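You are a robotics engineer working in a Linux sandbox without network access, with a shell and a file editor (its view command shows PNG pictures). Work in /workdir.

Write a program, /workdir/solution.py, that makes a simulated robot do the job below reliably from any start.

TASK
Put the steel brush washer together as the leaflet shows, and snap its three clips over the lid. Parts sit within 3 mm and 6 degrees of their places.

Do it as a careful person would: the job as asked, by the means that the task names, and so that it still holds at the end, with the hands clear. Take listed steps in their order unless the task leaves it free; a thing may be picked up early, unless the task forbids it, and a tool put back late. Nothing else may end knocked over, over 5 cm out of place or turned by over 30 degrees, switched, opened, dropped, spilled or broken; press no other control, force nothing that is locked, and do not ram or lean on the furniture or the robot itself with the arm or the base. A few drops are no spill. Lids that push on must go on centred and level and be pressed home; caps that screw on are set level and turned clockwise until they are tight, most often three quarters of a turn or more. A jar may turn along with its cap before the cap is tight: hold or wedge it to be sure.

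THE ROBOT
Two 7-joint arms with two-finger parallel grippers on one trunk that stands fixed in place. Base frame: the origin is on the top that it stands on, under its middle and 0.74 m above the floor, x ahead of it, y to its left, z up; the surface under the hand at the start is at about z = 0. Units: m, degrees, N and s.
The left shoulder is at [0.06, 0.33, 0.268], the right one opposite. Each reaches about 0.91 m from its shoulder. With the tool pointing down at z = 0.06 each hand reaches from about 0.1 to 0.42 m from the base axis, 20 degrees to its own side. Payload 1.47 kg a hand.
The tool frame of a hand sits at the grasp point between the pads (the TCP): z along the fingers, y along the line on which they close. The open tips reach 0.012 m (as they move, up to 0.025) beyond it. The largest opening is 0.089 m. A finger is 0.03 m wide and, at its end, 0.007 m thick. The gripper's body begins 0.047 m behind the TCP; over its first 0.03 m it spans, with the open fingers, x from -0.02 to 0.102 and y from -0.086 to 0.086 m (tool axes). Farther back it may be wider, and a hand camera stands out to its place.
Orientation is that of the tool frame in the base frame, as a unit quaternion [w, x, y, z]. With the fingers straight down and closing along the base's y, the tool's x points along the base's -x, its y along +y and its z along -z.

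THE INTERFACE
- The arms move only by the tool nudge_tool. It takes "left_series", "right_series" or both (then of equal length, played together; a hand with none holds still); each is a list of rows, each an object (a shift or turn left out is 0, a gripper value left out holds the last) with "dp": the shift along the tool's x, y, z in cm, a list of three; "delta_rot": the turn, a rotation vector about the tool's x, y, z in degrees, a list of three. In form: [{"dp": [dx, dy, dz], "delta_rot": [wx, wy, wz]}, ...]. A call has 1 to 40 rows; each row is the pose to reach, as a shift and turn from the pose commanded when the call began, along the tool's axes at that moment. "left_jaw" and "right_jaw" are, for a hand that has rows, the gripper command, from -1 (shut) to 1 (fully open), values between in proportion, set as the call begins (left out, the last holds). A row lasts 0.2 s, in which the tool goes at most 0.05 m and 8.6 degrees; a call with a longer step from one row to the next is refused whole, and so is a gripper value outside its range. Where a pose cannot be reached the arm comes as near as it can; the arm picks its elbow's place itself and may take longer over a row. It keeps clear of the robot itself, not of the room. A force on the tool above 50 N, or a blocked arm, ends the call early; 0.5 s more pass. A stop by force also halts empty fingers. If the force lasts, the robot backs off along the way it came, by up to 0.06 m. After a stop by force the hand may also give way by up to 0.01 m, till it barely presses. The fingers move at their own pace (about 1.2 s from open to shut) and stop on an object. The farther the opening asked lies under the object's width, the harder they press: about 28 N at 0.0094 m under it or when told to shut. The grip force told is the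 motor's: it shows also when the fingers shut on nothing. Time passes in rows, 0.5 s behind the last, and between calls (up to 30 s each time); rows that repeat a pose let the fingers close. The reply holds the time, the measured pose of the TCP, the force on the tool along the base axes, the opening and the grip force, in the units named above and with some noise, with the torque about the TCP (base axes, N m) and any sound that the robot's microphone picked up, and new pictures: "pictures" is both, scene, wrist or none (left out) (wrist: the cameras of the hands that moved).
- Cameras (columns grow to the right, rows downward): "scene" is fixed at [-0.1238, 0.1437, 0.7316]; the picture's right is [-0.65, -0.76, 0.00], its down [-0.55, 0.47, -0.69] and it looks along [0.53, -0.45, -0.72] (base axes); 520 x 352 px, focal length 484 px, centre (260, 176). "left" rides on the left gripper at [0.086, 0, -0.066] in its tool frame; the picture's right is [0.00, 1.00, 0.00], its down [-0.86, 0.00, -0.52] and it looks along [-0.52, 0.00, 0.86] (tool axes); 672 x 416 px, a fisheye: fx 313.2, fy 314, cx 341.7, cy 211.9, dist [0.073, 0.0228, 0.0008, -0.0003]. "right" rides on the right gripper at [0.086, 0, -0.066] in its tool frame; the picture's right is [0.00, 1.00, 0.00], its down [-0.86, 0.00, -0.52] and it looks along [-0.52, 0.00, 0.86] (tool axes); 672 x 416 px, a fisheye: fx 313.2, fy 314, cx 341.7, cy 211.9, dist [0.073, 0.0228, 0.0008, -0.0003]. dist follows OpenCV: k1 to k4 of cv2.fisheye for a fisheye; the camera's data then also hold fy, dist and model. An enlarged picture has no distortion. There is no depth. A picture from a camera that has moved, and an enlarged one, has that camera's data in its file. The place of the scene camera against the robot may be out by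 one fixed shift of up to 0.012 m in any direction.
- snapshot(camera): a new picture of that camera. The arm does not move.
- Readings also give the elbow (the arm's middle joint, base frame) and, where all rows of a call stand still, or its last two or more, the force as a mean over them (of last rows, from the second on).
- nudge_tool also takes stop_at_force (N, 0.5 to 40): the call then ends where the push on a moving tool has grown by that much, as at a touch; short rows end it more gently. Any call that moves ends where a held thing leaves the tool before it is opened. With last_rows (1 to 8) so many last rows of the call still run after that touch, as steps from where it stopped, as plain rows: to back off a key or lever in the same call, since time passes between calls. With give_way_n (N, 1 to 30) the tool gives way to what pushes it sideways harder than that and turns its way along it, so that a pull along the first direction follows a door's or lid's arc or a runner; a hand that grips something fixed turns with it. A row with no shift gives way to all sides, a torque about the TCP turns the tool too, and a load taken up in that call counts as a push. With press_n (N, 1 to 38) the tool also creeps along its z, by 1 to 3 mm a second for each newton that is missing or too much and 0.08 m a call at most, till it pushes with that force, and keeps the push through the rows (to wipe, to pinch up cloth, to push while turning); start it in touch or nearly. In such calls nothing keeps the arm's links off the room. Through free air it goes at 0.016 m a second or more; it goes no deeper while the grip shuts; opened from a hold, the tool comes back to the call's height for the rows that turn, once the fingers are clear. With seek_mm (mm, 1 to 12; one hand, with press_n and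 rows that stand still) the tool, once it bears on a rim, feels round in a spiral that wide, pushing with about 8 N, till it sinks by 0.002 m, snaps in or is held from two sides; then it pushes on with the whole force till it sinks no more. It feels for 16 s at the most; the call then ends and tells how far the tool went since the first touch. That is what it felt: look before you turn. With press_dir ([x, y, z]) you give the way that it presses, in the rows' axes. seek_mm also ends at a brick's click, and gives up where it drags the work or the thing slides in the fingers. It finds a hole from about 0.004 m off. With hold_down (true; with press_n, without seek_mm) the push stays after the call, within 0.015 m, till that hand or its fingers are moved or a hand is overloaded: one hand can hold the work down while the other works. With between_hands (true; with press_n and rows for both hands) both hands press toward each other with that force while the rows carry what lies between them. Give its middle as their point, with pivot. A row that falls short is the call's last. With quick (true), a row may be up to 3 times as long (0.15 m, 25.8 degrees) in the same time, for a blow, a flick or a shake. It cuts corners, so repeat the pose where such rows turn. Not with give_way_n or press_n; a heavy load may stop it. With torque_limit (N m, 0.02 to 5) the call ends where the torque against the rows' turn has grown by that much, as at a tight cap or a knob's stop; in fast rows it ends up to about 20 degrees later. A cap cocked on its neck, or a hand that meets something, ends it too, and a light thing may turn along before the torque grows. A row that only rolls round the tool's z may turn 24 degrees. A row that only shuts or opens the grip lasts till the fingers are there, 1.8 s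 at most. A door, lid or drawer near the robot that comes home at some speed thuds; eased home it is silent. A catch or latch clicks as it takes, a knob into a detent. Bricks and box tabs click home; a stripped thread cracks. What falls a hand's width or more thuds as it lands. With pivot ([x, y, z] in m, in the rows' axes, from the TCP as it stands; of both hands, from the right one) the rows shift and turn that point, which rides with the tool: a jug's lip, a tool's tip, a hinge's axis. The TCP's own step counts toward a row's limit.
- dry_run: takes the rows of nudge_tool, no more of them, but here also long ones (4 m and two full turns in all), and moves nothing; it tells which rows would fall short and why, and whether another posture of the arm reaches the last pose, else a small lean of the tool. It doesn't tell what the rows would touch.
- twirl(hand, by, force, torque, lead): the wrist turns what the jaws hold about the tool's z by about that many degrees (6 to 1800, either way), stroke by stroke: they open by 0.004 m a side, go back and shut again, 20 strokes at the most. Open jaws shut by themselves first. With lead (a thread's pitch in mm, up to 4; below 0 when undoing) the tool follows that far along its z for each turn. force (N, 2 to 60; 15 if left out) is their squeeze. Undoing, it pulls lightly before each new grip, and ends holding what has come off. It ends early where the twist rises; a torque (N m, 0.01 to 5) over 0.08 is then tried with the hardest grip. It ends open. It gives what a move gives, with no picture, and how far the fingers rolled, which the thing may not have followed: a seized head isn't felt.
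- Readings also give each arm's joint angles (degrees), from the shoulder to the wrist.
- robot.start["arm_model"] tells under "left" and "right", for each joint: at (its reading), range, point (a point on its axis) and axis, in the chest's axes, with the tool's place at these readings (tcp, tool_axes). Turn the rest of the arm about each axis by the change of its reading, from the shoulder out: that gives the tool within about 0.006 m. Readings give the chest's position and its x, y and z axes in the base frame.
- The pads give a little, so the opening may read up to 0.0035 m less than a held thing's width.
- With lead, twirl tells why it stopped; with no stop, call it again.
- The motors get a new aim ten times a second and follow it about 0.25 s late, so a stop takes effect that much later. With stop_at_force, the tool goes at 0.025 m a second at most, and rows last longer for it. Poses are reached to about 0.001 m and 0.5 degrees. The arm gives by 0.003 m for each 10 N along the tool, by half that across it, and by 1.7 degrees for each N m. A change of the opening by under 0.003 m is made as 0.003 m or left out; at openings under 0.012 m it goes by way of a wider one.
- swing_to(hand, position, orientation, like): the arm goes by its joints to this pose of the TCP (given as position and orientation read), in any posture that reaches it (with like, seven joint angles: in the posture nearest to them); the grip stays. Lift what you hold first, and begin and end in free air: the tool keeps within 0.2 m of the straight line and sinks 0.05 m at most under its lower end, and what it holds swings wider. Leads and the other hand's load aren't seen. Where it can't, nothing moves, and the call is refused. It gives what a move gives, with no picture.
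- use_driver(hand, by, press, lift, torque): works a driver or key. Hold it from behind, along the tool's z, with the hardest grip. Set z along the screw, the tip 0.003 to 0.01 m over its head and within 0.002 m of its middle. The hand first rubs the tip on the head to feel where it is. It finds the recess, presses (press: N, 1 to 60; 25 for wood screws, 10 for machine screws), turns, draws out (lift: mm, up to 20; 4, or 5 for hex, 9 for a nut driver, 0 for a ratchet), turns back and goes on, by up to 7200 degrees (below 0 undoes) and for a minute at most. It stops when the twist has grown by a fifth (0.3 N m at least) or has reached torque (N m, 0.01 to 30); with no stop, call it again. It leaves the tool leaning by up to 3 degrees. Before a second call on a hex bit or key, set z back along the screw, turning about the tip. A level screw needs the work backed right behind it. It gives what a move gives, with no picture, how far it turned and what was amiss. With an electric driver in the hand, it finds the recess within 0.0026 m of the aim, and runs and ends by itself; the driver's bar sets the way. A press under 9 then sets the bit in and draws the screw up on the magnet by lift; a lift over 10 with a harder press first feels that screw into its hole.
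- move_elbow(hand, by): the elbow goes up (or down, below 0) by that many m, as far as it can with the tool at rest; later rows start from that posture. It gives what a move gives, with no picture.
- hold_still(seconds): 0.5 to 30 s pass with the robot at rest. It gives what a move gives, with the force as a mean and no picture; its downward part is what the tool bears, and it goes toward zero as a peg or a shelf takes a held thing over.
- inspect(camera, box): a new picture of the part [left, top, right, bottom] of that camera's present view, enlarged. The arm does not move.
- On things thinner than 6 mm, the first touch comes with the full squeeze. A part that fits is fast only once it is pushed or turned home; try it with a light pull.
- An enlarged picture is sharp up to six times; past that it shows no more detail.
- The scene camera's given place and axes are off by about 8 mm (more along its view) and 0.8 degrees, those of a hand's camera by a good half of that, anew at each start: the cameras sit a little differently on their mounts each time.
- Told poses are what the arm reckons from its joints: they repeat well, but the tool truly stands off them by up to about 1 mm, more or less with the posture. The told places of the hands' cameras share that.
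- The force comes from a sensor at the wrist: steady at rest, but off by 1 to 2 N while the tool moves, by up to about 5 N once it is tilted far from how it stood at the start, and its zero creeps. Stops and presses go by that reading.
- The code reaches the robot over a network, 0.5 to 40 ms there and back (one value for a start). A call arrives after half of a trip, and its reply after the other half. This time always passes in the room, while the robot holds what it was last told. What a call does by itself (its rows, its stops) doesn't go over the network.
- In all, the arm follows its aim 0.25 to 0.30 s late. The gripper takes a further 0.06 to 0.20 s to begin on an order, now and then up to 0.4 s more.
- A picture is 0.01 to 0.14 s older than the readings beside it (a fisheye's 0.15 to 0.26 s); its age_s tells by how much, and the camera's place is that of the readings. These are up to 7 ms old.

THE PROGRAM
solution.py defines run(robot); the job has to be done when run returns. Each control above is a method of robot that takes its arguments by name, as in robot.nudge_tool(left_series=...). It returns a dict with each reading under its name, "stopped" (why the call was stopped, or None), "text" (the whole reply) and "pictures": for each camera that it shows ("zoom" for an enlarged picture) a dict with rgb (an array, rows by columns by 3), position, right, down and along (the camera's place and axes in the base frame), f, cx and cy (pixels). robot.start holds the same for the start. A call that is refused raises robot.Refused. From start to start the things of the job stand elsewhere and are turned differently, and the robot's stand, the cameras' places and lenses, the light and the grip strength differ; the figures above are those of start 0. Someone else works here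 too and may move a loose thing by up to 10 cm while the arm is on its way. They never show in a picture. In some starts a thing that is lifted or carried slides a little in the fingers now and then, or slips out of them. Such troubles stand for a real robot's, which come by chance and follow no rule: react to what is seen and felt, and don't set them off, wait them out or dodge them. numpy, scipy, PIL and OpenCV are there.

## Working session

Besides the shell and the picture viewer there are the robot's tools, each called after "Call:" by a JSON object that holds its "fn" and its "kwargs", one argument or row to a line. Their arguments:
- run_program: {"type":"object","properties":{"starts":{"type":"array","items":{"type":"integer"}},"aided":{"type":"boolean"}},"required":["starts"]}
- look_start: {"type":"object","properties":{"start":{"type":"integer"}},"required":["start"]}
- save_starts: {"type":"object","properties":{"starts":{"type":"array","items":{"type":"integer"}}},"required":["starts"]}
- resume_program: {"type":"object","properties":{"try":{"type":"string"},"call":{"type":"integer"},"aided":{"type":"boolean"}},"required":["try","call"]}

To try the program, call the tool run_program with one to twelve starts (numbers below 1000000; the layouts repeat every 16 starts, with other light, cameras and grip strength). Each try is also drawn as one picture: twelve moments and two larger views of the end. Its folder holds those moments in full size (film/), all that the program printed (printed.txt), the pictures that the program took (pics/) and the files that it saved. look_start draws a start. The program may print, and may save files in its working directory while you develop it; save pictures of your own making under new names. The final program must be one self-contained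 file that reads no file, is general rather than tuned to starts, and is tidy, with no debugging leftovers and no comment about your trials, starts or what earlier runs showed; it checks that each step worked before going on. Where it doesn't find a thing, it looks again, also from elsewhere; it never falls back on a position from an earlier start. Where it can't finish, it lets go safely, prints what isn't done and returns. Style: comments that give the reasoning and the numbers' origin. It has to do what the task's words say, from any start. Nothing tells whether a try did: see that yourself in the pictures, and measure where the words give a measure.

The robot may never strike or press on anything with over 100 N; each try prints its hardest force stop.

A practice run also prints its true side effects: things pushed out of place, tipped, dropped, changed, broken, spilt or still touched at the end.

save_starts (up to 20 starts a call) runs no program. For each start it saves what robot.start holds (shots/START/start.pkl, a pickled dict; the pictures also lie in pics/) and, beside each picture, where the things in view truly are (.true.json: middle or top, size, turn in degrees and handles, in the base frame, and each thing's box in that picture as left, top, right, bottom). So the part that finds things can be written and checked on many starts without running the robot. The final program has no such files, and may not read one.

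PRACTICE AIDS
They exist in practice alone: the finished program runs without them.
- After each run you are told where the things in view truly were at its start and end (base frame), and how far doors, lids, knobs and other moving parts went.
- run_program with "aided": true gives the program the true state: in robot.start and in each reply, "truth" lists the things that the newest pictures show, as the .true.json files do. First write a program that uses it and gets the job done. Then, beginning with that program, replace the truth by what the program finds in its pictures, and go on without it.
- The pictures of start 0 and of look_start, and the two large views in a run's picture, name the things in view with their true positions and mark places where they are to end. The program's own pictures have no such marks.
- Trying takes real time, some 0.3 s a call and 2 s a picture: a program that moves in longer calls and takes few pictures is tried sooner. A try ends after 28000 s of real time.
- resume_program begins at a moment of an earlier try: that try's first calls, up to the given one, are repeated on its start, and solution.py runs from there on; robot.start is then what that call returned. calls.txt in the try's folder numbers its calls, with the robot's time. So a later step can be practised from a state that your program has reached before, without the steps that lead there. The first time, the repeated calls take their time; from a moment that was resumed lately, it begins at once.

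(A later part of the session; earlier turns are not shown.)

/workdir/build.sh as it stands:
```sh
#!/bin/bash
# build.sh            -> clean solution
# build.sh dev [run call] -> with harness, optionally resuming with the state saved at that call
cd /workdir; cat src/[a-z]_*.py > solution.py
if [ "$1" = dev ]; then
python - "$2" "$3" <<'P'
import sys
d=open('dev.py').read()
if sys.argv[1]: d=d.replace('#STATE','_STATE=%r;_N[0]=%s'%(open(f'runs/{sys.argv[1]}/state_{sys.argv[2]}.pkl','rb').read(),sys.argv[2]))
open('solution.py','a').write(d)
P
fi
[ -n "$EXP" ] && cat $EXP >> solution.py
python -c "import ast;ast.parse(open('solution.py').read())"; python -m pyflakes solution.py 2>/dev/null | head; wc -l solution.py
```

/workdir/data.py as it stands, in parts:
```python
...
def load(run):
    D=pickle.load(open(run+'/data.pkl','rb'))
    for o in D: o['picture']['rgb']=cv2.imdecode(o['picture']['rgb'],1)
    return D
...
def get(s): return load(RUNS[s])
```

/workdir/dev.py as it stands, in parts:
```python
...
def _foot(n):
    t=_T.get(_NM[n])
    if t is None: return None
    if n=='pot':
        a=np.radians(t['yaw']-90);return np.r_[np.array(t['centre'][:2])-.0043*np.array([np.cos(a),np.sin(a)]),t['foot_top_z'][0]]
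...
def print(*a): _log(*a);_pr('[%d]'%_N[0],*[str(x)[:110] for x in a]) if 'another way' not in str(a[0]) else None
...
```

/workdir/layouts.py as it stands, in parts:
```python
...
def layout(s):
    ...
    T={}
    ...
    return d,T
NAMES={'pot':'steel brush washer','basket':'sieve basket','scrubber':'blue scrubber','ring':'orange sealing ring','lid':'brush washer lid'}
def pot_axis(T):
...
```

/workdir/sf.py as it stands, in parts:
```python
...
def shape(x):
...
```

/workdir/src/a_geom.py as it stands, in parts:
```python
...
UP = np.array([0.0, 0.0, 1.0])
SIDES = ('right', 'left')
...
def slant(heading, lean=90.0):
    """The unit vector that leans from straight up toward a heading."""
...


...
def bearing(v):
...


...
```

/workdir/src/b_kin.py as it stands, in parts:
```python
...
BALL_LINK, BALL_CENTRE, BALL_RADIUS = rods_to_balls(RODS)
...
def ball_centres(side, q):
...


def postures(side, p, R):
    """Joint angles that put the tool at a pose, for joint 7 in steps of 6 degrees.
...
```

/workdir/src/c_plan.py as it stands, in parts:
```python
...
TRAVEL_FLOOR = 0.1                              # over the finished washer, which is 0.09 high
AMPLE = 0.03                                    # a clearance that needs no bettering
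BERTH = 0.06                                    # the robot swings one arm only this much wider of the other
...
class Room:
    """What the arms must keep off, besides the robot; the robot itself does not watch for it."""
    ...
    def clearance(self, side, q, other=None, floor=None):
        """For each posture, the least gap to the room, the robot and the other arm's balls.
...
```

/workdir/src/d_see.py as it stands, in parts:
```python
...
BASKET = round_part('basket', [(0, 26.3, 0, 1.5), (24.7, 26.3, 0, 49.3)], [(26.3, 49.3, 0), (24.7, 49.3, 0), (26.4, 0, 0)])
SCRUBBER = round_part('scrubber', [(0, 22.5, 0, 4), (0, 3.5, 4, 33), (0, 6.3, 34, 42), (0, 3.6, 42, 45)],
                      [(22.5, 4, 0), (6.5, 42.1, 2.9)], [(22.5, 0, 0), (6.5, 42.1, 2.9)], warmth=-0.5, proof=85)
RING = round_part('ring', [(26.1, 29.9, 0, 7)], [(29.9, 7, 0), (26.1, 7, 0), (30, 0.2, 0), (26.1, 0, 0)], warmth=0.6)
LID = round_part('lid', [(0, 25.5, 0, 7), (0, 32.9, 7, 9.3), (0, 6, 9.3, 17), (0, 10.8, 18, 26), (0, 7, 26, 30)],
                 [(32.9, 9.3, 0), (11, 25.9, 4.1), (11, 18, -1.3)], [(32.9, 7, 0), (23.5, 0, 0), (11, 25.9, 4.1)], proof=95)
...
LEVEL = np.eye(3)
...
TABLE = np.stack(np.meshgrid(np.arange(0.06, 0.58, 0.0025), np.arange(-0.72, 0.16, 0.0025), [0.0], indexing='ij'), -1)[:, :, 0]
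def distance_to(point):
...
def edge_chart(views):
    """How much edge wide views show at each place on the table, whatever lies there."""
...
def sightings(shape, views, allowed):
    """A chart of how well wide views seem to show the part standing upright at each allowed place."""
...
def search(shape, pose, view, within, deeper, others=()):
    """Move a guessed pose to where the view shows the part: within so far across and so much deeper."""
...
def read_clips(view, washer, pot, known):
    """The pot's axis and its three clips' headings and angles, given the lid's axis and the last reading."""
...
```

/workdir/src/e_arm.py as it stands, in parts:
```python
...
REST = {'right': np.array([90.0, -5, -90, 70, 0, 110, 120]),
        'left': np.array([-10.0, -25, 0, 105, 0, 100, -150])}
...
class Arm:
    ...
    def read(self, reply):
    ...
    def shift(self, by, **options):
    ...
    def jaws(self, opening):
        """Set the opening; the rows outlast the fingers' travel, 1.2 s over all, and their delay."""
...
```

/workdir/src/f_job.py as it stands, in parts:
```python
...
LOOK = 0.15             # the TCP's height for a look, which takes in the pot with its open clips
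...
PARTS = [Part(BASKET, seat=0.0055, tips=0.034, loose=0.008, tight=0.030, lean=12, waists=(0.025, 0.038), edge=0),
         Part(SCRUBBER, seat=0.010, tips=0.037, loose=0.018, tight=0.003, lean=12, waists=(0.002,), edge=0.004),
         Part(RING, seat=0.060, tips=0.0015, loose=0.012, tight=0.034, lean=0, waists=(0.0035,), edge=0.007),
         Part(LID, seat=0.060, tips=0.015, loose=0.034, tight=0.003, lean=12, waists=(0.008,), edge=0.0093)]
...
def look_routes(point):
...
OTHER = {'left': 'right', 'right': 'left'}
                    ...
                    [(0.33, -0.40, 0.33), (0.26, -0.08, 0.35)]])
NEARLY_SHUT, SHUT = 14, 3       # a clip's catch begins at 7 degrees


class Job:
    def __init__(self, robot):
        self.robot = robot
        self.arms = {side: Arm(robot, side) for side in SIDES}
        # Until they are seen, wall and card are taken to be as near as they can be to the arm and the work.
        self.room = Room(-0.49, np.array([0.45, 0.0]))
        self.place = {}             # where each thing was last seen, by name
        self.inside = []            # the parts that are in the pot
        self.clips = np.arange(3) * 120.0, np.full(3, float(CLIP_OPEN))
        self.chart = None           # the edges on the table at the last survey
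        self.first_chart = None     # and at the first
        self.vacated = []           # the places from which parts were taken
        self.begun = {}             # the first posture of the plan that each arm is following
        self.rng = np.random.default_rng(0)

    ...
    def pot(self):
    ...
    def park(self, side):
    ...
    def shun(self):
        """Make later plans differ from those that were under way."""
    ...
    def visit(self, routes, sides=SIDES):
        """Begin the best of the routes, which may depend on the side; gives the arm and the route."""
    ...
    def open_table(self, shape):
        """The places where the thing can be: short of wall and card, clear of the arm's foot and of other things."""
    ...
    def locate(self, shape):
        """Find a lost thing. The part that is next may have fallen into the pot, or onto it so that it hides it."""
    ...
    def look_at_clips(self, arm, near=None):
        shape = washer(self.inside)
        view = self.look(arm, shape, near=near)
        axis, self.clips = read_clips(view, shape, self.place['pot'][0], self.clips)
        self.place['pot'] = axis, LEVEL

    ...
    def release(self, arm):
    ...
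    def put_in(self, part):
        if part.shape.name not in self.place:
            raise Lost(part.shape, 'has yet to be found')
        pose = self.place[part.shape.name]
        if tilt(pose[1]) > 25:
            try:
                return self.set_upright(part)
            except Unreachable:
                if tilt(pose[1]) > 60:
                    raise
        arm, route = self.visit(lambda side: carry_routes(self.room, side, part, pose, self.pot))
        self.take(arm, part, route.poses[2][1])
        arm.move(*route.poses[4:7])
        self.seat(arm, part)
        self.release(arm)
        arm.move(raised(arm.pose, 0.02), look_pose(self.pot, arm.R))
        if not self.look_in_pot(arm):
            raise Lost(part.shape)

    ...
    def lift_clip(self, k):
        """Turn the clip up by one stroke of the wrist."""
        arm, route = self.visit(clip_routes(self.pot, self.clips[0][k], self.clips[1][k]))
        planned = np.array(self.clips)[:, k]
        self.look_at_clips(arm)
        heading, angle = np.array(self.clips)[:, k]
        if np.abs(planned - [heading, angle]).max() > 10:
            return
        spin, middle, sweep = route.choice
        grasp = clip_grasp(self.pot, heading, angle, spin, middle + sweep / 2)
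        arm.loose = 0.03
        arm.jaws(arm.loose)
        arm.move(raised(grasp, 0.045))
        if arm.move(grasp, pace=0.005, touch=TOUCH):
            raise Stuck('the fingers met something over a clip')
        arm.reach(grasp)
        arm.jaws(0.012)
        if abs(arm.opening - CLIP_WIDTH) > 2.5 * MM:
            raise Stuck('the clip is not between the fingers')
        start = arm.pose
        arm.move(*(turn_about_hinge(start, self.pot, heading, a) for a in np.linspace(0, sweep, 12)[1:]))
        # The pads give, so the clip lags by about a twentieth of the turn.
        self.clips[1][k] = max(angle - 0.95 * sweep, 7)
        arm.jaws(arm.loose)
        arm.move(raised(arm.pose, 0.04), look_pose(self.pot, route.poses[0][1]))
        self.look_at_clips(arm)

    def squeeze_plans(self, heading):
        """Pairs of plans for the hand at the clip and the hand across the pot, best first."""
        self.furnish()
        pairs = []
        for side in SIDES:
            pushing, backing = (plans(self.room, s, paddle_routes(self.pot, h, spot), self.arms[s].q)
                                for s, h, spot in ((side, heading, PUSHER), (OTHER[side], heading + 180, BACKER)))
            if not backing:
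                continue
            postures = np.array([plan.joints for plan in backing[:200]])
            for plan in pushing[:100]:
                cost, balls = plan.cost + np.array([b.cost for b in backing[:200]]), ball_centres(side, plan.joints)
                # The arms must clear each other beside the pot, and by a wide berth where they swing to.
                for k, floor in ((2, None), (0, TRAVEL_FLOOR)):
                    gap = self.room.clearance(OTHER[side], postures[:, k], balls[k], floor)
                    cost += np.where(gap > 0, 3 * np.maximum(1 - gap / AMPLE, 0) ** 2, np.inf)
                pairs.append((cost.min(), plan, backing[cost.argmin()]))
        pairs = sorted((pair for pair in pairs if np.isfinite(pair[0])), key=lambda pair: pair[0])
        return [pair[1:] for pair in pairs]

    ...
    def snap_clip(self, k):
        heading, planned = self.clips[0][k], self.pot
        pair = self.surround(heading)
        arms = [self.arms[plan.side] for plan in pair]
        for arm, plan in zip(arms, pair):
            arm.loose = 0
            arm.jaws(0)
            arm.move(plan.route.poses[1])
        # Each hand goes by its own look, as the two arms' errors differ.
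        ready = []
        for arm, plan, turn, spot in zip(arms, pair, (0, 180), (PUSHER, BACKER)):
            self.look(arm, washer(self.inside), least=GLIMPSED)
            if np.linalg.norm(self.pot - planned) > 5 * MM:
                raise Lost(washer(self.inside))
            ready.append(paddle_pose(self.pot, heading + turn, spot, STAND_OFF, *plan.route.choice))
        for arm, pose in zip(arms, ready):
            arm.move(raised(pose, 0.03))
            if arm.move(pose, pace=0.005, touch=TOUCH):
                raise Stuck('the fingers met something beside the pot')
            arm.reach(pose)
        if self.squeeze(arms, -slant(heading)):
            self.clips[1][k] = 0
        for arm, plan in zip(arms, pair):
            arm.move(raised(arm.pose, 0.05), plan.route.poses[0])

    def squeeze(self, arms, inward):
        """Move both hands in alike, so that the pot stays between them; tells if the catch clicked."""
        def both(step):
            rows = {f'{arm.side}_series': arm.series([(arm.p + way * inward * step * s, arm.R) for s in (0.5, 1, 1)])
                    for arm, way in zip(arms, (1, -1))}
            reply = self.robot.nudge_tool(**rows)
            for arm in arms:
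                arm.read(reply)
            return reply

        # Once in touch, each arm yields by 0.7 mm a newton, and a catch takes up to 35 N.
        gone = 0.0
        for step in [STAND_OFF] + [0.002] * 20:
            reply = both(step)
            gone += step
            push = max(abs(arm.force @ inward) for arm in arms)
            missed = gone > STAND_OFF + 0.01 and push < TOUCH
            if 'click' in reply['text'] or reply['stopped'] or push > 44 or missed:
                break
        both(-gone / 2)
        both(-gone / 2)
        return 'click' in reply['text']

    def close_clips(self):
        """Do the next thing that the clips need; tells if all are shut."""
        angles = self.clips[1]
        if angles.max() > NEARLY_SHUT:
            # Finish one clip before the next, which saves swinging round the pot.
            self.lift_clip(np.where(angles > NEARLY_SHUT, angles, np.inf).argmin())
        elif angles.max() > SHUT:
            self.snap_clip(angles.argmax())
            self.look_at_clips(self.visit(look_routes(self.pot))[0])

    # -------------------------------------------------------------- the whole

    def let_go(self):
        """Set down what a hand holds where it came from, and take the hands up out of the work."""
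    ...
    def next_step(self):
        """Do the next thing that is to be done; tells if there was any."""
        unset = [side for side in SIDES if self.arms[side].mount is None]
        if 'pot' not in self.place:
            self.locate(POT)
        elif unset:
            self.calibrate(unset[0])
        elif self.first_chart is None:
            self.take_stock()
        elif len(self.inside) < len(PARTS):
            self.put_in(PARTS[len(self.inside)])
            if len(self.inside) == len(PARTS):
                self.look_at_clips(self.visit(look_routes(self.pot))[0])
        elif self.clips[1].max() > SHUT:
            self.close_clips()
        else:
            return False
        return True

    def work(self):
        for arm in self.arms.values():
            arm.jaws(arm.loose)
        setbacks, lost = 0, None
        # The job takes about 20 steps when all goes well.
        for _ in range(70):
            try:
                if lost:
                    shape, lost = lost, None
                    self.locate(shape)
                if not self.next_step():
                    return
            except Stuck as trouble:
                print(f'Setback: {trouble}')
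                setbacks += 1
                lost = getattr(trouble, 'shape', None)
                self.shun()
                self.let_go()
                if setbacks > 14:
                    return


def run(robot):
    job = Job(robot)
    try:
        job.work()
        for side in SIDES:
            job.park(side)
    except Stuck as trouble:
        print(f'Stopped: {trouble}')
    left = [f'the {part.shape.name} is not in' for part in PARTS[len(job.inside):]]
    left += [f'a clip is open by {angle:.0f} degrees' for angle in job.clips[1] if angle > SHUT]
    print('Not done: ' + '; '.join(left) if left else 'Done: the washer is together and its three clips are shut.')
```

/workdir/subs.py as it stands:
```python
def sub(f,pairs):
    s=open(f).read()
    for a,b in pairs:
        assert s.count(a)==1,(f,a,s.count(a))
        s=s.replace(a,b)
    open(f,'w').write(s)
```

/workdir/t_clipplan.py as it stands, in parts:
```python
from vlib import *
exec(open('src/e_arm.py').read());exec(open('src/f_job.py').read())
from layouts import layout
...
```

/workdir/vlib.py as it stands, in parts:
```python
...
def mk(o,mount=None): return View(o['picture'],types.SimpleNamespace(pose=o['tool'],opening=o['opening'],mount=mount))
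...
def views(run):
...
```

View /workdir/runs/035_start19/film.png

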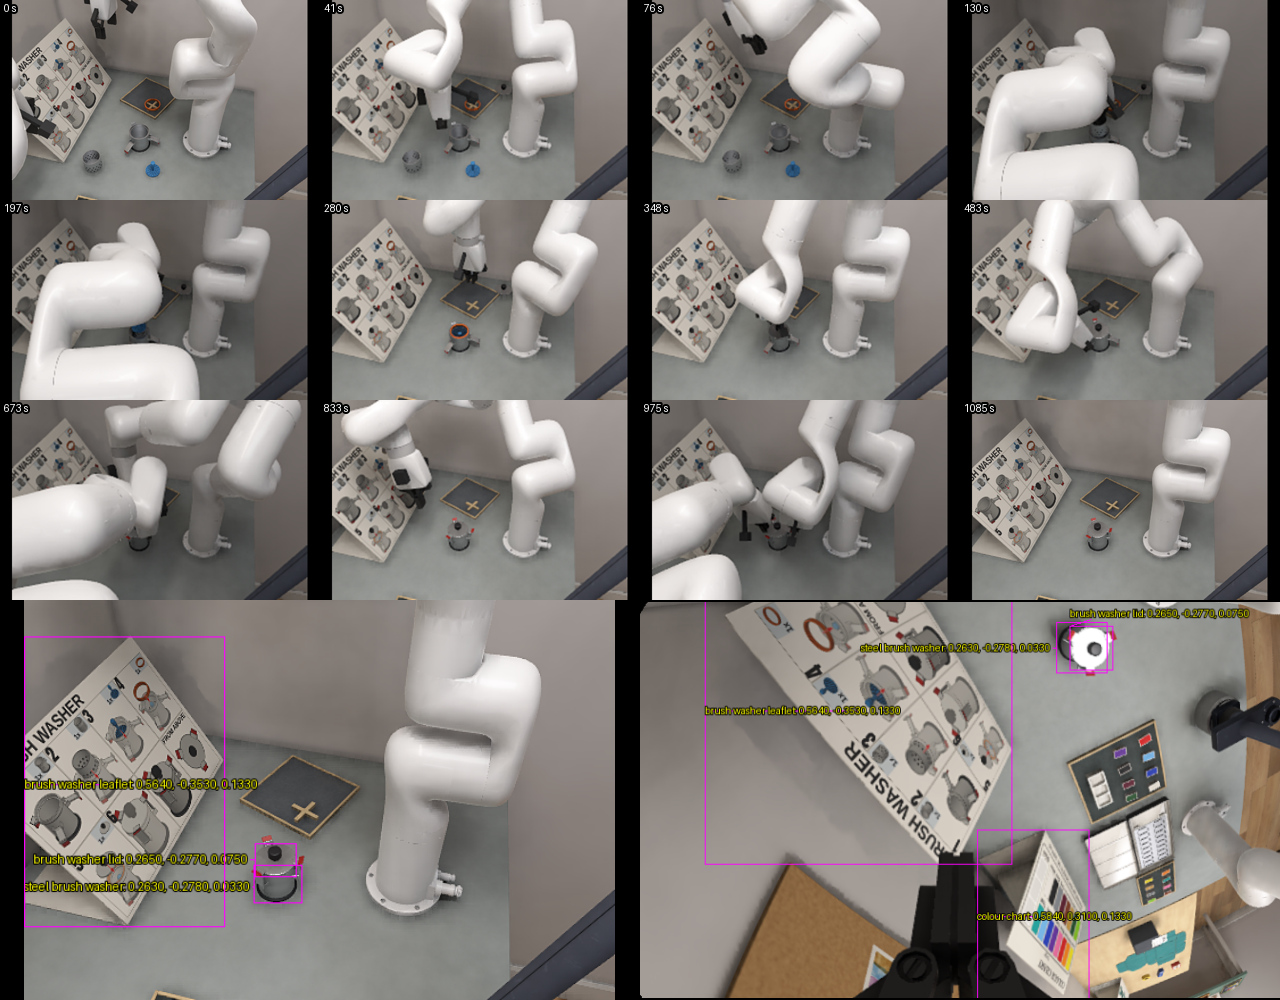

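```bash
cd /workdir && awk -F'[][]' '$2>=66&&$2<=97' runs/035_start19/log.txt | cut -c1-150 | sed 's/the force on the tool changed.*//' | head -50; sed -n '72,93p' runs/035_start19/calls.txt | tr '\n' ';'; grep -h "clips h" runs/03[45]*/log.txt | python -c "
import sys,re
bad=0;n=0
for l in sys.stdin:
    m=re.search(r'h \S+ \[(.*?)\] exp \[(.*?)\] true \[(.*?)\]',l);a=list(map(float,m[1].split()));t=[eval(x) for x in m[3].split(',')];n+=1
    if any(y is not None and abs(x-y)>4 for x,y in zip(a,t)): bad+=1;print(l.strip()[:120]) if bad<12 else 0
print(bad,n)"
```

```text
[71]   fit look_in_hand basket l 0.66 [ 375.9 -155.7   87.6] tilt 2.5 err [1.  0.7 2.2] tt 1
[72] seat basket
[73]   fit look_in_hand basket l 0.58 [ 260.9 -273.3   87. ] tilt 1.8 err [1.3 0.1 2.7] tt 0
[73]   fit look_in_hand basket l 0.57 [ 260.9 -273.3   87. ] tilt 1.8 err [1.3 0.1 2.7] tt 0
[73]   fit look_in_hand basket l 0.31 [ 248.9 -268.9   91.7] tilt 4.9 err [-8.4  2.9  7.3] tt 0
[73]   fit look_in_hand basket l 0.49 [ 264.7 -274.3   92.8] tilt 8.6 err [2.4 0.4 8.2] tt 0
[73]   fit look_in_hand basket l 0.49 [ 251.  -267.5   80. ] tilt 12.3 err [-3.8  2.3 -4.9] tt 0
[73]   fit look_in_hand basket l 0.31 [ 265.7 -277.2   85.1] tilt 15.8 err [ 1.1 -0.5 -0.2] tt 0
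[73]   fit look_in_hand basket l 0.33 [ 257.6 -269.9   88.6] tilt 22.3 err [ 6.4 -2.   2.4] tt 0
[73]   fit look_in_hand basket l 0.33 [ 271.4 -280.9   84.5] tilt 26.0 err [ 3.5 -1.7 -2.4] tt 0
[73]   fit look pot l 0.82 [ 260.5 -273.8   -0.1] tilt 0.3 err [ 0.2  0.8 -0.1] tt 0
[75]   fit look_in_hand basket l 0.59 [ 261.9 -274.3   79.6] tilt 0.7 err [ 2.8  0.  -1.8] tt 1
[75]   fit look_in_hand basket l 0.53 [ 260.9 -273.6   82.7] tilt 0.3 err [1.9 0.5 1.4] tt 1
[75]   fit look_in_hand basket l 0.54 [ 248.4 -267.1   88.7] tilt 8.0 err [-7.7  5.1  7.1] tt 1
[75]   fit look_in_hand basket l 0.48 [ 264.1 -274.5   90. ] tilt 7.3 err [2.3 1.  8.5] tt 1
[75]   fit look_in_hand basket l 0.53 [ 252.2 -268.2   73.9] tilt 14.4 err [-1.6  2.4 -8.2] tt 1
[75]   fit look_in_hand basket l 0.32 [ 262.8 -273.5   84. ] tilt 14.8 err [-1.2  4.2  1.8] tt 1
[75]   fit look_in_hand basket l 0.34 [ 257.3 -271.1   84.3] tilt 23.8 err [ 6.5 -2.8  0.8] tt 1
[75]   fit look_in_hand basket l 0.21 [ 269.1 -281.1   81.7] tilt 23.9 err [ 1.9 -1.4 -1.7] tt 1
[75]   fit look pot l 0.82 [ 260.3 -273.6   -0.8] tilt 0.2 err [ 0.1  1.1 -0.8] tt 0
[83]   stop: stopped in row 10 (left hand): 
[85]   fit look_in_hand basket l 0.37 [ 251.9 -268.5   84.5] tilt 1.5 err [-7.6  5.1 78.1] tt 0
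[85]   fit look_in_hand basket l 0.19 [ 257.2 -273.4   84.7] tilt 1.1 err [-1.7  0.2 78.3] tt 0
[85]   fit look_in_hand basket l 0.39 [ 247.  -265.5   91.5] tilt 7.1 err [-9.6  6.7 84.9] tt 0
[85]   fit look_in_hand basket l 0.35 [ 251.6 -268.3   87.9] tilt 6.6 err [-9.8  7.3 81.4] tt 0
[85]   fit look_in_hand basket l 0.35 [ 252.2 -273.6   69.2] tilt 13.4 err [-2.2 -2.9 62.2] tt 0
[85]   fit look_in_hand basket l 0.26 [ 254.9 -268.7   82. ] tilt 14.3 err [-9.2  8.7 74.9] tt 0
[85]   fit look_in_hand basket l 0.32 [ 248.4 -266.1   73.6] tilt 23.6 err [-2.5  2.2 65.2] tt 0
[85]   fit look_in_hand basket l 0.11 [ 257.3 -271.6   90.1] tilt 24.1 err [-10.1   7.9  81.6] tt 0
[85] Setback: the basket is not where it was
[85] let_go
[92] locate basket
[92]  plan left cost 0.11 gap 101 [] [ 60  31  10  88  -6  61 -48]
[97]   fit look pot l 0.79 [ 260.5 -274.    -0. ] tilt 0.1 err [ 0.2  0.6 -0. ] tt 0
[97]   fit look_in_pot basket l 0.94 [ 260.5 -273.6    5.8] tilt 0.2 err [ 1.5  0.3 -0.6] tt 0
[97]   fit look_in_pot basket l 0.91 [ 260.7 -273.5    5.7] tilt 0.4 err [ 1.6  0.4 -0.7] tt 0
[97]   fit look_in_pot basket l 0.94 [ 260.7 -273.5    5.7] tilt 0.4 err [ 1.6  0.4 -0.7] tt 0
[97] put_in scrubber
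[97]  plan left cost 0.07 gap 30 [] [ 72  11   0 117   0  52 -48]
72 122.8 s nudge_tool;73 122.8 s inspect;74 124.5 s nudge_tool;75 124.5 s inspect;76 126.3 s nudge_tool;77 127.9 s nudge_tool;78 129.0 s nudge_tool;79 130.2 s nudge_tool;80 131.4 s nudge_tool;81 132.6 s nudge_tool;82 135.9 s nudge_tool;83 138.4 s nudge_tool;84 140.6 s nudge_tool;85 140.6 s inspect;86 142.2 s nudge_tool;87 144.6 s nudge_tool;88 151.2 s nudge_tool;89 153.2 s nudge_tool;90 155.0 s nudge_tool;91 156.1 s nudge_tool;92 158.1 s nudge_tool;93 160.6 s swing_to;[224]   clips h 46.8 [ 68. 115. 115.] exp [ 79.85 115.   115.  ] true [78.1, 115.0, 115.0] lid off [0. 0. 0.]
[227]   clips h 46.8 [ 68. 115. 115.] exp [ 68. 115. 115.] true [78.1, 115.0, 115.0] lid off [0. 0. 0.]
[428]   clips h -51.3 [ 7.  6. 46.] exp [ 7.  6. 45.] true [7.1, 7.2, 41.0] lid off [ 1.4 -0.8  0. ]
[247]   clips h 57.0 [ 75. 113. 115.] exp [ 79.85 113.   115.  ] true [79.9, 115.0, 115.0] lid off [-0.2  0.7  0. ]
[250]   clips h 57.0 [ 75. 113. 115.] exp [ 75. 113. 115.] true [79.9, 115.0, 115.0] lid off [-0.2  0.4  0. ]
[345]   clips h 19.0 [105. 115. 115.] exp [ 79.85 115.   115.  ] true [78.2, 115.0, 115.0] lid off [-1.  -0.3  0. ]
[348]   clips h 19.0 [105. 115. 115.] exp [105. 115. 115.] true [78.2, 115.0, 115.0] lid off [-1.  -0.3  0. ]
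[392]   clips h 19.2 [  7.  68. 115.] exp [  7.    79.85 115.  ] true [7.2, 78.8, 115.0] lid off [-0.7 -0.4  0. ]
[395]   clips h 19.3 [  7.  68. 115.] exp [  7.  68. 115.] true [7.2, 78.8, 115.0] lid off [-0.7 -0.4  0. ]
[307]   clips h 44.2 [  6.  46. 115.] exp [  6.   43.9 115. ] true [7.2, 41.2, 115.0] lid off [ 0.5 -0.1 -0. ]
[311]   clips h 44.2 [  6.  46. 115.] exp [  6.  46. 115.] true [7.2, 41.2, 115.0] lid off [ 0.5 -0.1  0. ]
26 316
```

```bash
cd /workdir && cat > /tmp/e6.py <<'E'
from subs import sub
sub('src/f_job.py',[("""            postures = np.array([plan.joints for plan in backing[:200]])
            for plan in pushing[:100]:
                cost, balls = plan.cost + np.array([b.cost for b in backing[:200]]), ball_centres(side, plan.joints)
                # The arms must clear each other beside the pot, and by a wide berth where they swing to.
                for k, floor in ((2, None), (0, TRAVEL_FLOOR)):
                    gap = self.room.clearance(OTHER[side], postures[:, k], balls[k], floor)
                    cost += np.where(gap > 0, 3 * np.maximum(1 - gap / AMPLE, 0) ** 2, np.inf)
""","""            backers = np.array([ball_centres(plan.side, plan.joints) for plan in backing[:200]])
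            for plan in pushing[:100]:
                cost, balls = plan.cost + np.array([b.cost for b in backing[:200]]), ball_centres(side, plan.joints)
                # The arms must clear each other beside the pot, and by a wide berth where they swing to.
                for k, berth in ((2, 0), (0, BERTH)):
                    apart = np.linalg.norm(backers[:, k, :, None] - balls[k], axis=-1) - BALL_RADIUS[:, None] - BALL_RADIUS
                    gap = apart.min((1, 2)) - berth
                    cost += np.where(gap > 0, 3 * np.maximum(1 - gap / AMPLE, 0) ** 2, np.inf)
""")])
E
python /tmp/e6.py; cat > t_sq.py <<'E'
from vlib import *
exec(open('src/e_arm.py').read());exec(open('src/f_job.py').read())
from layouts import layout
for s in map(int,sys.argv[1:]):
    d,T=layout(s);pot,h0=pot_axis(T);pot=np.r_[pot,0];L=T.get('brush washer leaflet',dict(centre=[max(pot[0]+.196,.56),pot[1]-.1],yaw=-86));sl=-np.tan(np.radians(L['yaw']+90))
    J=Job.__new__(Job);J.room=Room(T['large pan tray']['centre'][1]-.697 if 'large pan tray' in T else -.5,np.array([L['centre'][0]-.0965-sl*L['centre'][1],sl]))
    J.inside=list(PARTS);J.place={'pot':(pot,LEVEL)};J.arms={k:types.SimpleNamespace(q=REST[k]) for k in SIDES}
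    H=[bearing(np.array(T[k]['pivot'])-pot) for k in T if 'clip' in k][0];out=[];t0=time.time()
    for h in H+np.arange(3)*120:
        P=J.squeeze_plans(h)
        if not P: out.append('%4.0f NONE'%h);continue
        a,b=P[0];g=[(cdist(ball_centres(a.side,a.joints)[k],ball_centres(b.side,b.joints)[k])-BALL_RADIUS[:,None]-BALL_RADIUS).min()*1e3 for k in range(4)]
        out.append('%4.0f n%d %s%.1f/%.1f gaps %s'%((h+180)%360-180,len(P),a.side[0],a.cost,b.cost,np.round(g).astype(int)))
    print(s,'|'.join(out),'%.0fs'%(time.time()-t0),flush=True)
E
export OMP_NUM_THREADS=1 OPENBLAS_NUM_THREADS=1; (python t_sq.py 0 1 2 3 4 5 6 7 > /tmp/c1.txt 2>&1 &) ; python t_sq.py 8 9 10 11 12 13 14 15 > /tmp/c2.txt 2>&1; sleep 20; cat /tmp/c1.txt /tmp/c2.txt;  grep -h "clips h" runs/03[045]*/log.txt | python -c "
import sys,re,collections
D=collections.defaultdict(collections.Counter)
for l in sys.stdin:
    m=re.search(r'h \S+ \[(.*?)\] exp \[(.*?)\] true \[(.*?)\]',l);a=list(map(float,m[1].split()));t=[eval(x) for x in m[3].split(',')]
    for x,y in zip(a,t):
        if y is not None and y<9: D['shut' if y<2 else 'catch'][x]+=1
print({k:sorted(v.items()) for k,v in D.items()})"
```

```text
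0   66 n100 l0.2/0.4 gaps [150  34  34  -1]|-174 n191 l0.2/0.1 gaps [100  34  34  -1]| -54 n101 r0.1/0.2 gaps [187  34  34  -1] 39s
1   47 n101 l0.2/0.5 gaps [100  34  34  -1]| 167 n89 r0.5/1.2 gaps [90 25 25 -8]| -73 n100 r0.2/0.2 gaps [110  34  34  -1] 30s
2   45 n121 r0.2/0.2 gaps [87 34 34 -1]| 165 n200 l0.2/0.1 gaps [100  34  34  -1]| -75 n100 r0.3/0.2 gaps [150  34  34  -1] 40s
3  -57 n86 r0.2/0.2 gaps [86 29 30 -1]|  63 n100 l0.1/0.7 gaps [100  34  34  -1]|-177 n65 r2.9/0.9 gaps [ 89  23  23 -13] 27s
4   54 n104 l0.2/0.5 gaps [100  34  34  -1]| 174 n200 l0.2/0.1 gaps [100  34  34  -1]| -66 n100 r0.2/0.2 gaps [130  34  34  -1] 38s
5  -30 n148 r0.1/0.2 gaps [100  34  34  -1]|  90 n100 l0.1/0.4 gaps [200  34  34  -1]|-150 n194 l0.2/0.2 gaps [100  34  34  -1] 38s
6   19 n173 r0.2/0.2 gaps [105  34  34  -1]| 139 n180 l0.2/0.2 gaps [150  34  34  -1]|-101 n100 r0.4/0.2 gaps [100  34  34  -1] 36s
7    5 n176 r0.1/0.2 gaps [100  34  34  -1]| 125 n100 l0.2/0.2 gaps [127  34  34  -1]|-115 n100 r0.4/0.1 gaps [150  34  34  -1] 35s
8   29 n133 r0.2/0.4 gaps [ 89  24  24 -11]| 149 n193 l0.3/0.2 gaps [94 34 34 -1]| -91 n100 r0.5/0.2 gaps [100  34  34  -1] 39s
9   -3 n160 r0.1/0.2 gaps [113  34  34  -1]| 117 n100 l0.2/0.2 gaps [130  34  34  -1]|-123 n100 r0.5/0.2 gaps [100  34  34  -1] 38s
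10   47 n117 r0.2/0.2 gaps [86 34 34 -1]| 167 n200 l0.2/0.1 gaps [100  34  34  -1]| -73 n100 r0.2/0.2 gaps [150  34  34  -1] 40s
11   66 n109 l0.2/0.4 gaps [150  34  34  -1]|-174 n185 l0.2/0.1 gaps [100  34  34  -1]| -54 n111 r0.2/0.2 gaps [103  34  34  -1] 38s
12   31 n100 l0.2/0.8 gaps [150  34  34  -1]| 151 n161 l0.3/0.2 gaps [87 27 34 -1]| -89 n100 r0.4/0.2 gaps [185  34  34  -1] 38s
13  117 n100 l0.2/0.1 gaps [250  34  34  -1]|-123 n100 r0.4/0.2 gaps [100  34  34  -1]|  -3 n169 r0.3/0.3 gaps [116  34  34  -1] 34s
14   55 n100 l0.2/0.3 gaps [100  34  34  -1]| 175 n200 l0.2/0.2 gaps [101  34  34  -1]| -65 n100 r0.1/0.2 gaps [250  34  34  -1] 34s
15  -19 n148 r0.1/0.2 gaps [100  34  34  -1]| 101 n100 l0.1/0.2 gaps [223  34  34  -1]|-139 n132 r0.3/0.2 gaps [150  34  34  -1] 36s
{'catch': [(4.0, 3), (5.0, 42), (6.0, 79), (7.0, 153), (8.0, 83), (9.0, 2)], 'shut': [(-1.0, 32), (0.0, 19), (1.0, 29), (2.0, 4)]}
```

```bash
cd /workdir && cat > /tmp/e7.py <<'E'
from subs import sub
s=open('src/f_job.py').read()
a=s.index('    def work(self)')
s=s[:a]+'''    def work(self):
        for arm in self.arms.values():
            arm.jaws(arm.loose)
        setbacks, unmet = 0, None
        # The job takes about 22 steps when all goes well.
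        for _ in range(70):
            try:
                if unmet:
                    self.let_go()
                    if isinstance(unmet, Lost):
                        self.locate(unmet.shape)
                    unmet = None
                if not self.next_step():
                    return
            except (Stuck, self.robot.Refused) as trouble:
                print(f'Setback: {trouble}')
                setbacks, unmet = setbacks + 1, trouble
                self.shun()
                if setbacks > 14:
                    return


def run(robot):
    job = Job(robot)
    try:
        job.work()
        job.let_go()
        for side in SIDES:
            job.park(side)
    except (Stuck, robot.Refused) as trouble:
        print(f'Stopped: {trouble}')
    left = [f'the {part.shape.name} is not in' for part in PARTS[len(job.inside):]]
    left += [f'a clip is open by {angle:.0f} degrees' for angle in job.clips[1] if angle > SHUT]
    print('Not done: ' + '; '.join(left) if left else 'Done: the washer is together and its three clips are shut.')
'''
open('src/f_job.py','w').write(s)
sub('src/f_job.py',[
("NEARLY_SHUT, SHUT = 14, 3       # a clip's catch begins at 7 degrees\n","""NEARLY_SHUT, CATCH, SHUT = 14, 7, 3     # a clip's angles; it meets its catch at 7 degrees
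MOST_PUSH = 44                          # a catch takes up to 35 N, and the robot stops at 50 N
"""),
("""        self.chart = None   ""","""        self.pressed = np.zeros(3, bool)    # the clips that have clicked, or borne the full push
        self.chart = None   """),
("""        axis, self.clips = read_clips(view, shape, self.place['pot'][0], self.clips)
""","""        axis, (headings, angles) = read_clips(view, shape, self.place['pot'][0], self.clips)
        # A picture alone is too weak a proof that a clip is over its catch.
        self.clips = headings, np.where(self.pressed, angles, np.maximum(angles, CATCH))
"""),
("max(angle - 0.95 * sweep, 7)","max(angle - 0.95 * sweep, CATCH)"),
("""        if self.squeeze(arms, -slant(heading)):
            self.clips[1][k] = 0
""","""        clicked, push = self.squeeze(arms, -slant(heading))
        self.pressed[k] |= clicked or push > MOST_PUSH
        if clicked:
            self.clips[1][k] = 0
"""),
("tells if the catch clicked.","tells if the catch clicked, and the push."),
("# Once in touch, each arm yields by 0.7 mm a newton, and a catch takes up to 35 N.","# Once in touch, each arm yields by 0.7 mm a newton."),
("push > 44 or missed","push > MOST_PUSH or missed"),
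("        return 'click' in reply['text']\n","        return 'click' in reply['text'], push\n"),
("""                self.release(arm)
            if arm.p[2] < LOOK - 0.005:
                arm.jaws(arm.loose)
                arm.shift(UP * (LOOK - arm.p[2]), pace=0.015)""","""                self.release(arm)
            if arm.p[2] < LOOK - 0.005:
                arm.jaws(arm.loose)
                arm.shift(UP * (LOOK - arm.p[2]), pace=0.015)"""),
("""        elif self.clips[1].max() > SHUT:
            self.close_clips()
""","""        elif angles.max() > NEARLY_SHUT:
            # Finish one clip before the next, which saves swinging round the pot.
            self.lift_clip(np.where(angles > NEARLY_SHUT, angles, np.inf).argmin())
        elif angles.max() > SHUT:
            self.snap_clip(angles.argmax())
            self.look_at_clips(self.visit(look_routes(self.pot))[0])
"""),
("""        unset = [side for side in SIDES if self.arms[side].mount is None]
""","""        unset, angles = [side for side in SIDES if self.arms[side].mount is None], self.clips[1]
"""),
("""            self.put_in(PARTS[len(self.inside)])
            if len(self.inside) == len(PARTS):
                self.look_at_clips(self.visit(look_routes(self.pot))[0])
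""","""            self.put_in(PARTS[len(self.inside)])
"""),
("""
    def close_clips(self):
        \"\"\"Do the next thing that the clips need; tells if all are shut.\"\"\"
        angles = self.clips[1]
        if angles.max() > NEARLY_SHUT:
            # Finish one clip before the next, which saves swinging round the pot.
            self.lift_clip(np.where(angles > NEARLY_SHUT, angles, np.inf).argmin())
        elif angles.max() > SHUT:
            self.snap_clip(angles.argmax())
            self.look_at_clips(self.visit(look_routes(self.pot))[0])
""",""),
])
E
python /tmp/e7.py; cat > x_move.py <<'E'

_done=set()
def _shifted(name,when):
    f=getattr(Job,name)
    def g(s,*a):
        key=when(s,*a)
        if key is not None and (name,key) not in _done:
            _done.add((name,key));rng=np.random.default_rng(len(_done)+int(abs(_foot('pot')[0]*1e3)))
            d=slant(rng.uniform(0,360))*rng.uniform(.03,.1)
            if s.pot[0]+d[0]>.41 or s.pot[0]+d[0]<.22: d[0]*=-1
            s.place['pot']=s.place['pot'][0]+d,LEVEL;print('believed pot shifted',(d*1e3).round())
        return f(s,*a)
    setattr(Job,name,g)
_shifted('calibrate',lambda s,side: 0 if side=='left' else None)
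_shifted('put_in',lambda s,part: part.shape.name)
_shifted('lift_clip',lambda s,k: 0 if 60<s.clips[1][k]<100 else None)
_shifted('snap_clip',lambda s,k: 0 if s.pressed.sum()==1 else None)
E
EXP=x_move.py ./build.sh dev
```

```text
1933 solution.py
```

Call:
{"fn": "run_program", "kwargs": {
  "starts": [4,7],
  "aided": true
}}

```text
start 4: the program ran to its end; ended at 947 s after 576 calls; force stops 0; side effects: none; picture: runs/036_start4/film.png
truly, at the start (base frame, m): steel brush washer middle [0.283, -0.121, 0.033], turned -99.0 degrees; sieve basket middle [0.155, -0.173, 0.025], turned 18.0 degrees; blue scrubber middle [0.441, -0.158, 0.023], turned -110.0 degrees; orange sealing ring middle [0.295, -0.255, 0.018], turned -90.0 degrees; brush washer lid middle [0.419, -0.436, 0.015], turned 71.0 degrees; third toggle clip middle [0.32, -0.078, 0.033], turned to 115.0 degrees (shut 0.0, open 115.0); draining tray middle [0.335, -0.295, 0.007], turned -90.0 degrees; second toggle clip middle [0.305, -0.173, 0.033], turned to 115.0 degrees (shut 0.0, open 115.0); violet watercolour pan middle [0.307, 0.127, 0.012], turned -96.0 degrees; brush washer leaflet middle [0.602, -0.265, 0.133], turned -91.0 degrees; three well mixing dish middle [0.377, 0.197, 0.014], turned -90.0 degrees; first toggle clip middle [0.231, -0.113, 0.033], turned to 115.0 degrees (shut 0.0, open 115.0); black watercolour pan middle [0.307, 0.175, 0.012], turned -87.0 degrees; scarlet watercolour pan middle [0.243, 0.126, 0.012], turned -85.0 degrees; large pan tray middle [0.315, 0.197, 0.005], turned -90.0 degrees; maroon watercolour pan middle [0.307, 0.221, 0.012], turned -92.0 degrees
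truly, at the end (base frame, m): steel brush washer middle [0.285, -0.113, 0.033], turned -101.0 degrees; sieve basket middle [0.288, -0.113, 0.031], turned 34.0 degrees; blue scrubber middle [0.287, -0.113, 0.033], turned -130.0 degrees; orange sealing ring middle [0.288, -0.114, 0.064], turned -90.0 degrees; brush washer lid middle [0.289, -0.115, 0.075], turned 113.0 degrees; brush washer leaflet middle [0.602, -0.265, 0.133], turned -91.0 degrees; colour chart middle [0.634, 0.46, 0.133], turned -90.0 degrees
truly, parts that move: third toggle clip turns from 0 (shut) to 115 (open) degrees: 115 at the start, -0 to 115 on the way, 0 at the end; second toggle clip turns from 0 (shut) to 115 (open) degrees: 115 at the start, -0 to 115 on the way, 0 at the end; first toggle clip turns from 0 (shut) to 115 (open) degrees: 115 at the start, -0 to 115 on the way, 0 at the end
[22] believed pot shifted [ -6. -55.   0.]
[32] Setback: the pot is not where it was
[67] believed pot shifted [ 20. -31.   0.]
[104] believed pot shifted [ 20. -31.   0.]
[142] believed pot shifted [-34.  27.   0.]
[175] believed pot shifted [22. 60.  0.]
[237] believed pot shifted [-32. -83.   0.]
[241] Setback: the pot is not where it was
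[436] believed pot shifted [-32. -83.   0.]
[451] Setback: the pot is not where it was
[576] Done: the washer is together and its three clips are shut.

start 7: the program ran to its end; ended at 1287 s after 724 calls; force stops 0; side effects: none; picture: runs/036_start7/film.png
truly, at the start (base frame, m): steel brush washer middle [0.315, -0.171, 0.033], turned -25.0 degrees; sieve basket middle [0.445, -0.363, 0.025], turned 172.0 degrees; blue scrubber middle [0.139, -0.512, 0.023], turned 82.0 degrees; orange sealing ring middle [0.319, -0.47, 0.018], turned -102.0 degrees; brush washer lid middle [0.278, -0.311, 0.015], turned 177.0 degrees; second toggle clip middle [0.371, -0.162, 0.033], turned to 115.0 degrees (shut 0.0, open 115.0); three well mixing dish middle [0.377, -0.003, 0.014], turned -90.0 degrees; third toggle clip middle [0.284, -0.123, 0.033], turned to 115.0 degrees (shut 0.0, open 115.0); violet watercolour pan middle [0.307, -0.073, 0.012], turned -96.0 degrees; black watercolour pan middle [0.307, -0.025, 0.012], turned -87.0 degrees; large pan tray middle [0.315, -0.003, 0.005], turned -90.0 degrees; maroon watercolour pan middle [0.307, 0.021, 0.012], turned -92.0 degrees; first toggle clip middle [0.294, -0.218, 0.033], turned to 115.0 degrees (shut 0.0, open 115.0); forest watercolour pan middle [0.307, 0.065, 0.012], turned -97.0 degrees; scarlet watercolour pan middle [0.243, -0.074, 0.012], turned -85.0 degrees; sky watercolour pan middle [0.243, -0.028, 0.012], turned -96.0 degrees
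truly, at the end (base frame, m): steel brush washer middle [0.32, -0.168, 0.033], turned -28.0 degrees; sieve basket middle [0.321, -0.165, 0.031], turned -154.0 degrees; orange sealing ring middle [0.321, -0.165, 0.064], turned -60.0 degrees; brush washer lid middle [0.321, -0.166, 0.075], turned -167.0 degrees
truly, parts that move: second toggle clip turns from 0 (shut) to 115 (open) degrees: 115 at the start, -0 to 115 on the way, 0 at the end; third toggle clip turns from 0 (shut) to 115 (open) degrees: 115 at the start, 0 to 115 on the way, 0 at the end; first toggle clip turns from 0 (shut) to 115 (open) degrees: 115 at the start, -0 to 115 on the way, 0 at the end
[23] believed pot shifted [ 41. -18.   0.]
[33] Setback: the pot is not where it was
[72] believed pot shifted [ 81. -21.   0.]
[78] Setback: the basket is not where it was
[82] Setback: the pot is not where it was
[101] Setback: the basket is not where it was
[190] believed pot shifted [22. 88.  0.]
[201] Setback: the scrubber is not where it was
[207] Setback: the pot is not where it was
[229] Setback: the scrubber is not where it was
[289] believed pot shifted [ 31. -73.   0.]
[319] believed pot shifted [-51. -79.   0.]
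[379] believed pot shifted [-16.  87.   0.]
[390] Setback: the pot is not where it was
[578] believed pot shifted [-30. -35.   0.]
[595] Setback: the pot is not where it was
[724] Done: the washer is together and its three clips are shut.
```

```bash
cd /workdir; grep -v "both \[\|clips h\|stop: stopped in row.*as much\|look_in_\| plan \|fit look pot" runs/036_start7/log.txt | awk -F'[][]' '$2>=70 && $2<=270' | cut -c1-140 | head -50
```

```text
[72] believed pot shifted [ 81. -21.   0.]
[72] put_in basket
[78]   fit look basket r 0.31 [242.5 150.9  13.2] tilt 0.3 err [-202.6  513.9   12.9] tt 0
[78] Setback: the basket is not where it was
[78] let_go
[78] locate basket
[82] Setback: the pot is not where it was
[82] let_go
[82] locate pot
[89] examine pot [ 315. -170.    0.]
[93] put_in basket
[101]   fit look basket l 0.37 [234.2 156.4  18. ] tilt 0.3 err [-210.7  519.4   17.6] tt 0
[101] Setback: the basket is not where it was
[101] let_go
[101] locate basket
[117] examine basket [ 316. -167.   -0.]
[130]   fit recognise basket l 0.22 [ 302.  -156.4   27.5] tilt 25.9 err [-133.7  201.1   24.7] tt 0
[130]   recognised contrast 95 low 16
[130] examine basket [308. 152.   0.]
[140]   fit recognise basket l 0.31 [304.1 164.8  44. ] tilt 164.4 err [-136.3  523.    -4.7] tt 0
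[140]   recognised contrast 52 low -11
[140] examine basket [ 443. -365.    0.]
[158]   fit recognise basket r 0.76 [ 444.8 -363.4    0.4] tilt 0.5 err [-0.4 -0.5  0.1] tt 0
[158]   recognised contrast 268 low 0
[158] put_in basket
[163]   fit look basket r 0.86 [ 444.1 -364.9   -0.1] tilt 1.1 err [-0.8 -1.4 -0.5] tt 0
[165]   fit look basket r 0.89 [ 443.2 -364.8    0.1] tilt 0.8 err [-1.6 -1.5 -0.2] tt 0
[165]   fit take basket r 0.67 [ 443.2 -365.5   -0.5] tilt 2.2 err [-1.2 -1.8 -0.9] tt 0
[174] seat basket
[190] believed pot shifted [22. 88.  0.]
[190] put_in scrubber
[199]   fit look scrubber r 1.00 [ 139.4 -512.1    0.8] tilt 0.4 err [0.4 0.  0.3] tt 0
[201]   fit look scrubber r 0.00 [ 145.1 -521.2    6.6] tilt 0.4 err [-60.9 -81.1   6.1] tt 0
[201] Setback: the scrubber is not where it was
[201] let_go
[203] locate scrubber
[207] Setback: the pot is not where it was
[207] let_go
[207] locate pot
[218] examine pot [ 315. -170.    0.]
[221] put_in scrubber
[229]   fit look scrubber r 0.00 [ 142.3 -530.3   -5.4] tilt 0.4 err [-63.7 -90.2  -5.9] tt 0
[229] Setback: the scrubber is not where it was
[229] let_go
[229] locate scrubber
[243] examine scrubber [ 208. -440.    0.]
[259]   fit recognise scrubber r 0.75 [ 206.4 -440.7    1. ] tilt 1.0 err [ 0.4 -0.4  0.5] tt 0
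[259]   recognised contrast 138 low 1
[259] put_in scrubber
[264]   fit look scrubber r 0.88 [ 206.6 -440.7    0.8] tilt 0.8 err [ 0.3 -0.5  0.3] tt 0
```

```bash
cd /workdir && cat > t_sight.py <<'E'
from vlib import *
exec(open('src/e_arm.py').read());exec(open('src/f_job.py').read())
for run in sys.argv[1:]:
    V=views(run);wide=[o for o in V.values() if 'dist' in o['picture'] and o['side']=='right']
    st=sorted(glob.glob(f'runs/{run}*/state_*.pkl'),key=lambda f:int(f.split('_')[-1][:-4]))
    ds=[(int(f.split('_')[-1][:-4]),pickle.load(open(f,'rb'))) for f in st];n,d=[x for x in ds if x[1]['known'] is not None and x[1]['mounts']['right'] is not None][0]
    z=[o for o in wide if o['n']<=n][-2:];vs=[mk(o,d['mounts']['right']) for o in z]
    T={}
    for o in V.values():
        for k,t in o['truth'].items(): T.setdefault(k,t)
    J=Job.__new__(Job);J.room=Room(*d['room']);J.place={'pot':d['place']['pot']};chart=edge_chart(vs);out=[]
    for sh in (RING,SCRUBBER,LID,BASKET):
        c=np.array(T[NAMES[sh.name]]['centre']);S=sightings(sh,vs,J.open_table(sh));near=distance_to(c)<.02;far=distance_to(c)>.04
        S2=S-.3*gaussian_filter(chart,20)
        i=np.unravel_index((S*far).argmax(),S.shape)
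        out.append('%s %.2f/%.2f (%.0f) pen %.2f/%.2f'%(sh.name[0],S[near].max(),S[far].max(),TABLE[i][1]*1e3,S2[near].max(),S2[far].max()));J.place[sh.name]=c,LEVEL
    print(run,' | '.join(out),flush=True)
E
export OMP_NUM_THREADS=1 OPENBLAS_NUM_THREADS=1; (python t_sight.py 034_start1/ 034_start6 034_start9 034_start11 034_start13 034_start14 036_start7 > /tmp/c1.txt 2>&1 &) ; python t_sight.py 035_start2/ 035_start15 035_start10 035_start12 035_start29 035_start19 036_start4 > /tmp/c2.txt 2>&1; sleep 15; cat /tmp/c1.txt /tmp/c2.txt
```

```text
Traceback (most recent call last):
  File "/workdir/t_sight.py", line 4, in <module>
    V=views(run);wide=[o for o in V.values() if 'dist' in o['picture'] and o['side']=='right']
  File "/workdir/vlib.py", line 22, in views
    V=pickle.load(open(glob.glob(f'/workdir/runs/{run}*/views.pkl')[0],'rb'))
                       ~~~~~~~~~~~~~~~~~~~~~~~~~~~~~~~~~~~~~~~~~~~~^^^
IndexError: list index out of range
Traceback (most recent call last):
  File "/workdir/t_sight.py", line 4, in <module>
    V=views(run);wide=[o for o in V.values() if 'dist' in o['picture'] and o['side']=='right']
  File "/workdir/vlib.py", line 22, in views
    V=pickle.load(open(glob.glob(f'/workdir/runs/{run}*/views.pkl')[0],'rb'))
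                       ~~~~~~~~~~~~~~~~~~~~~~~~~~~~~~~~~~~~~~~~~~~~^^^
IndexError: list index out of range
```

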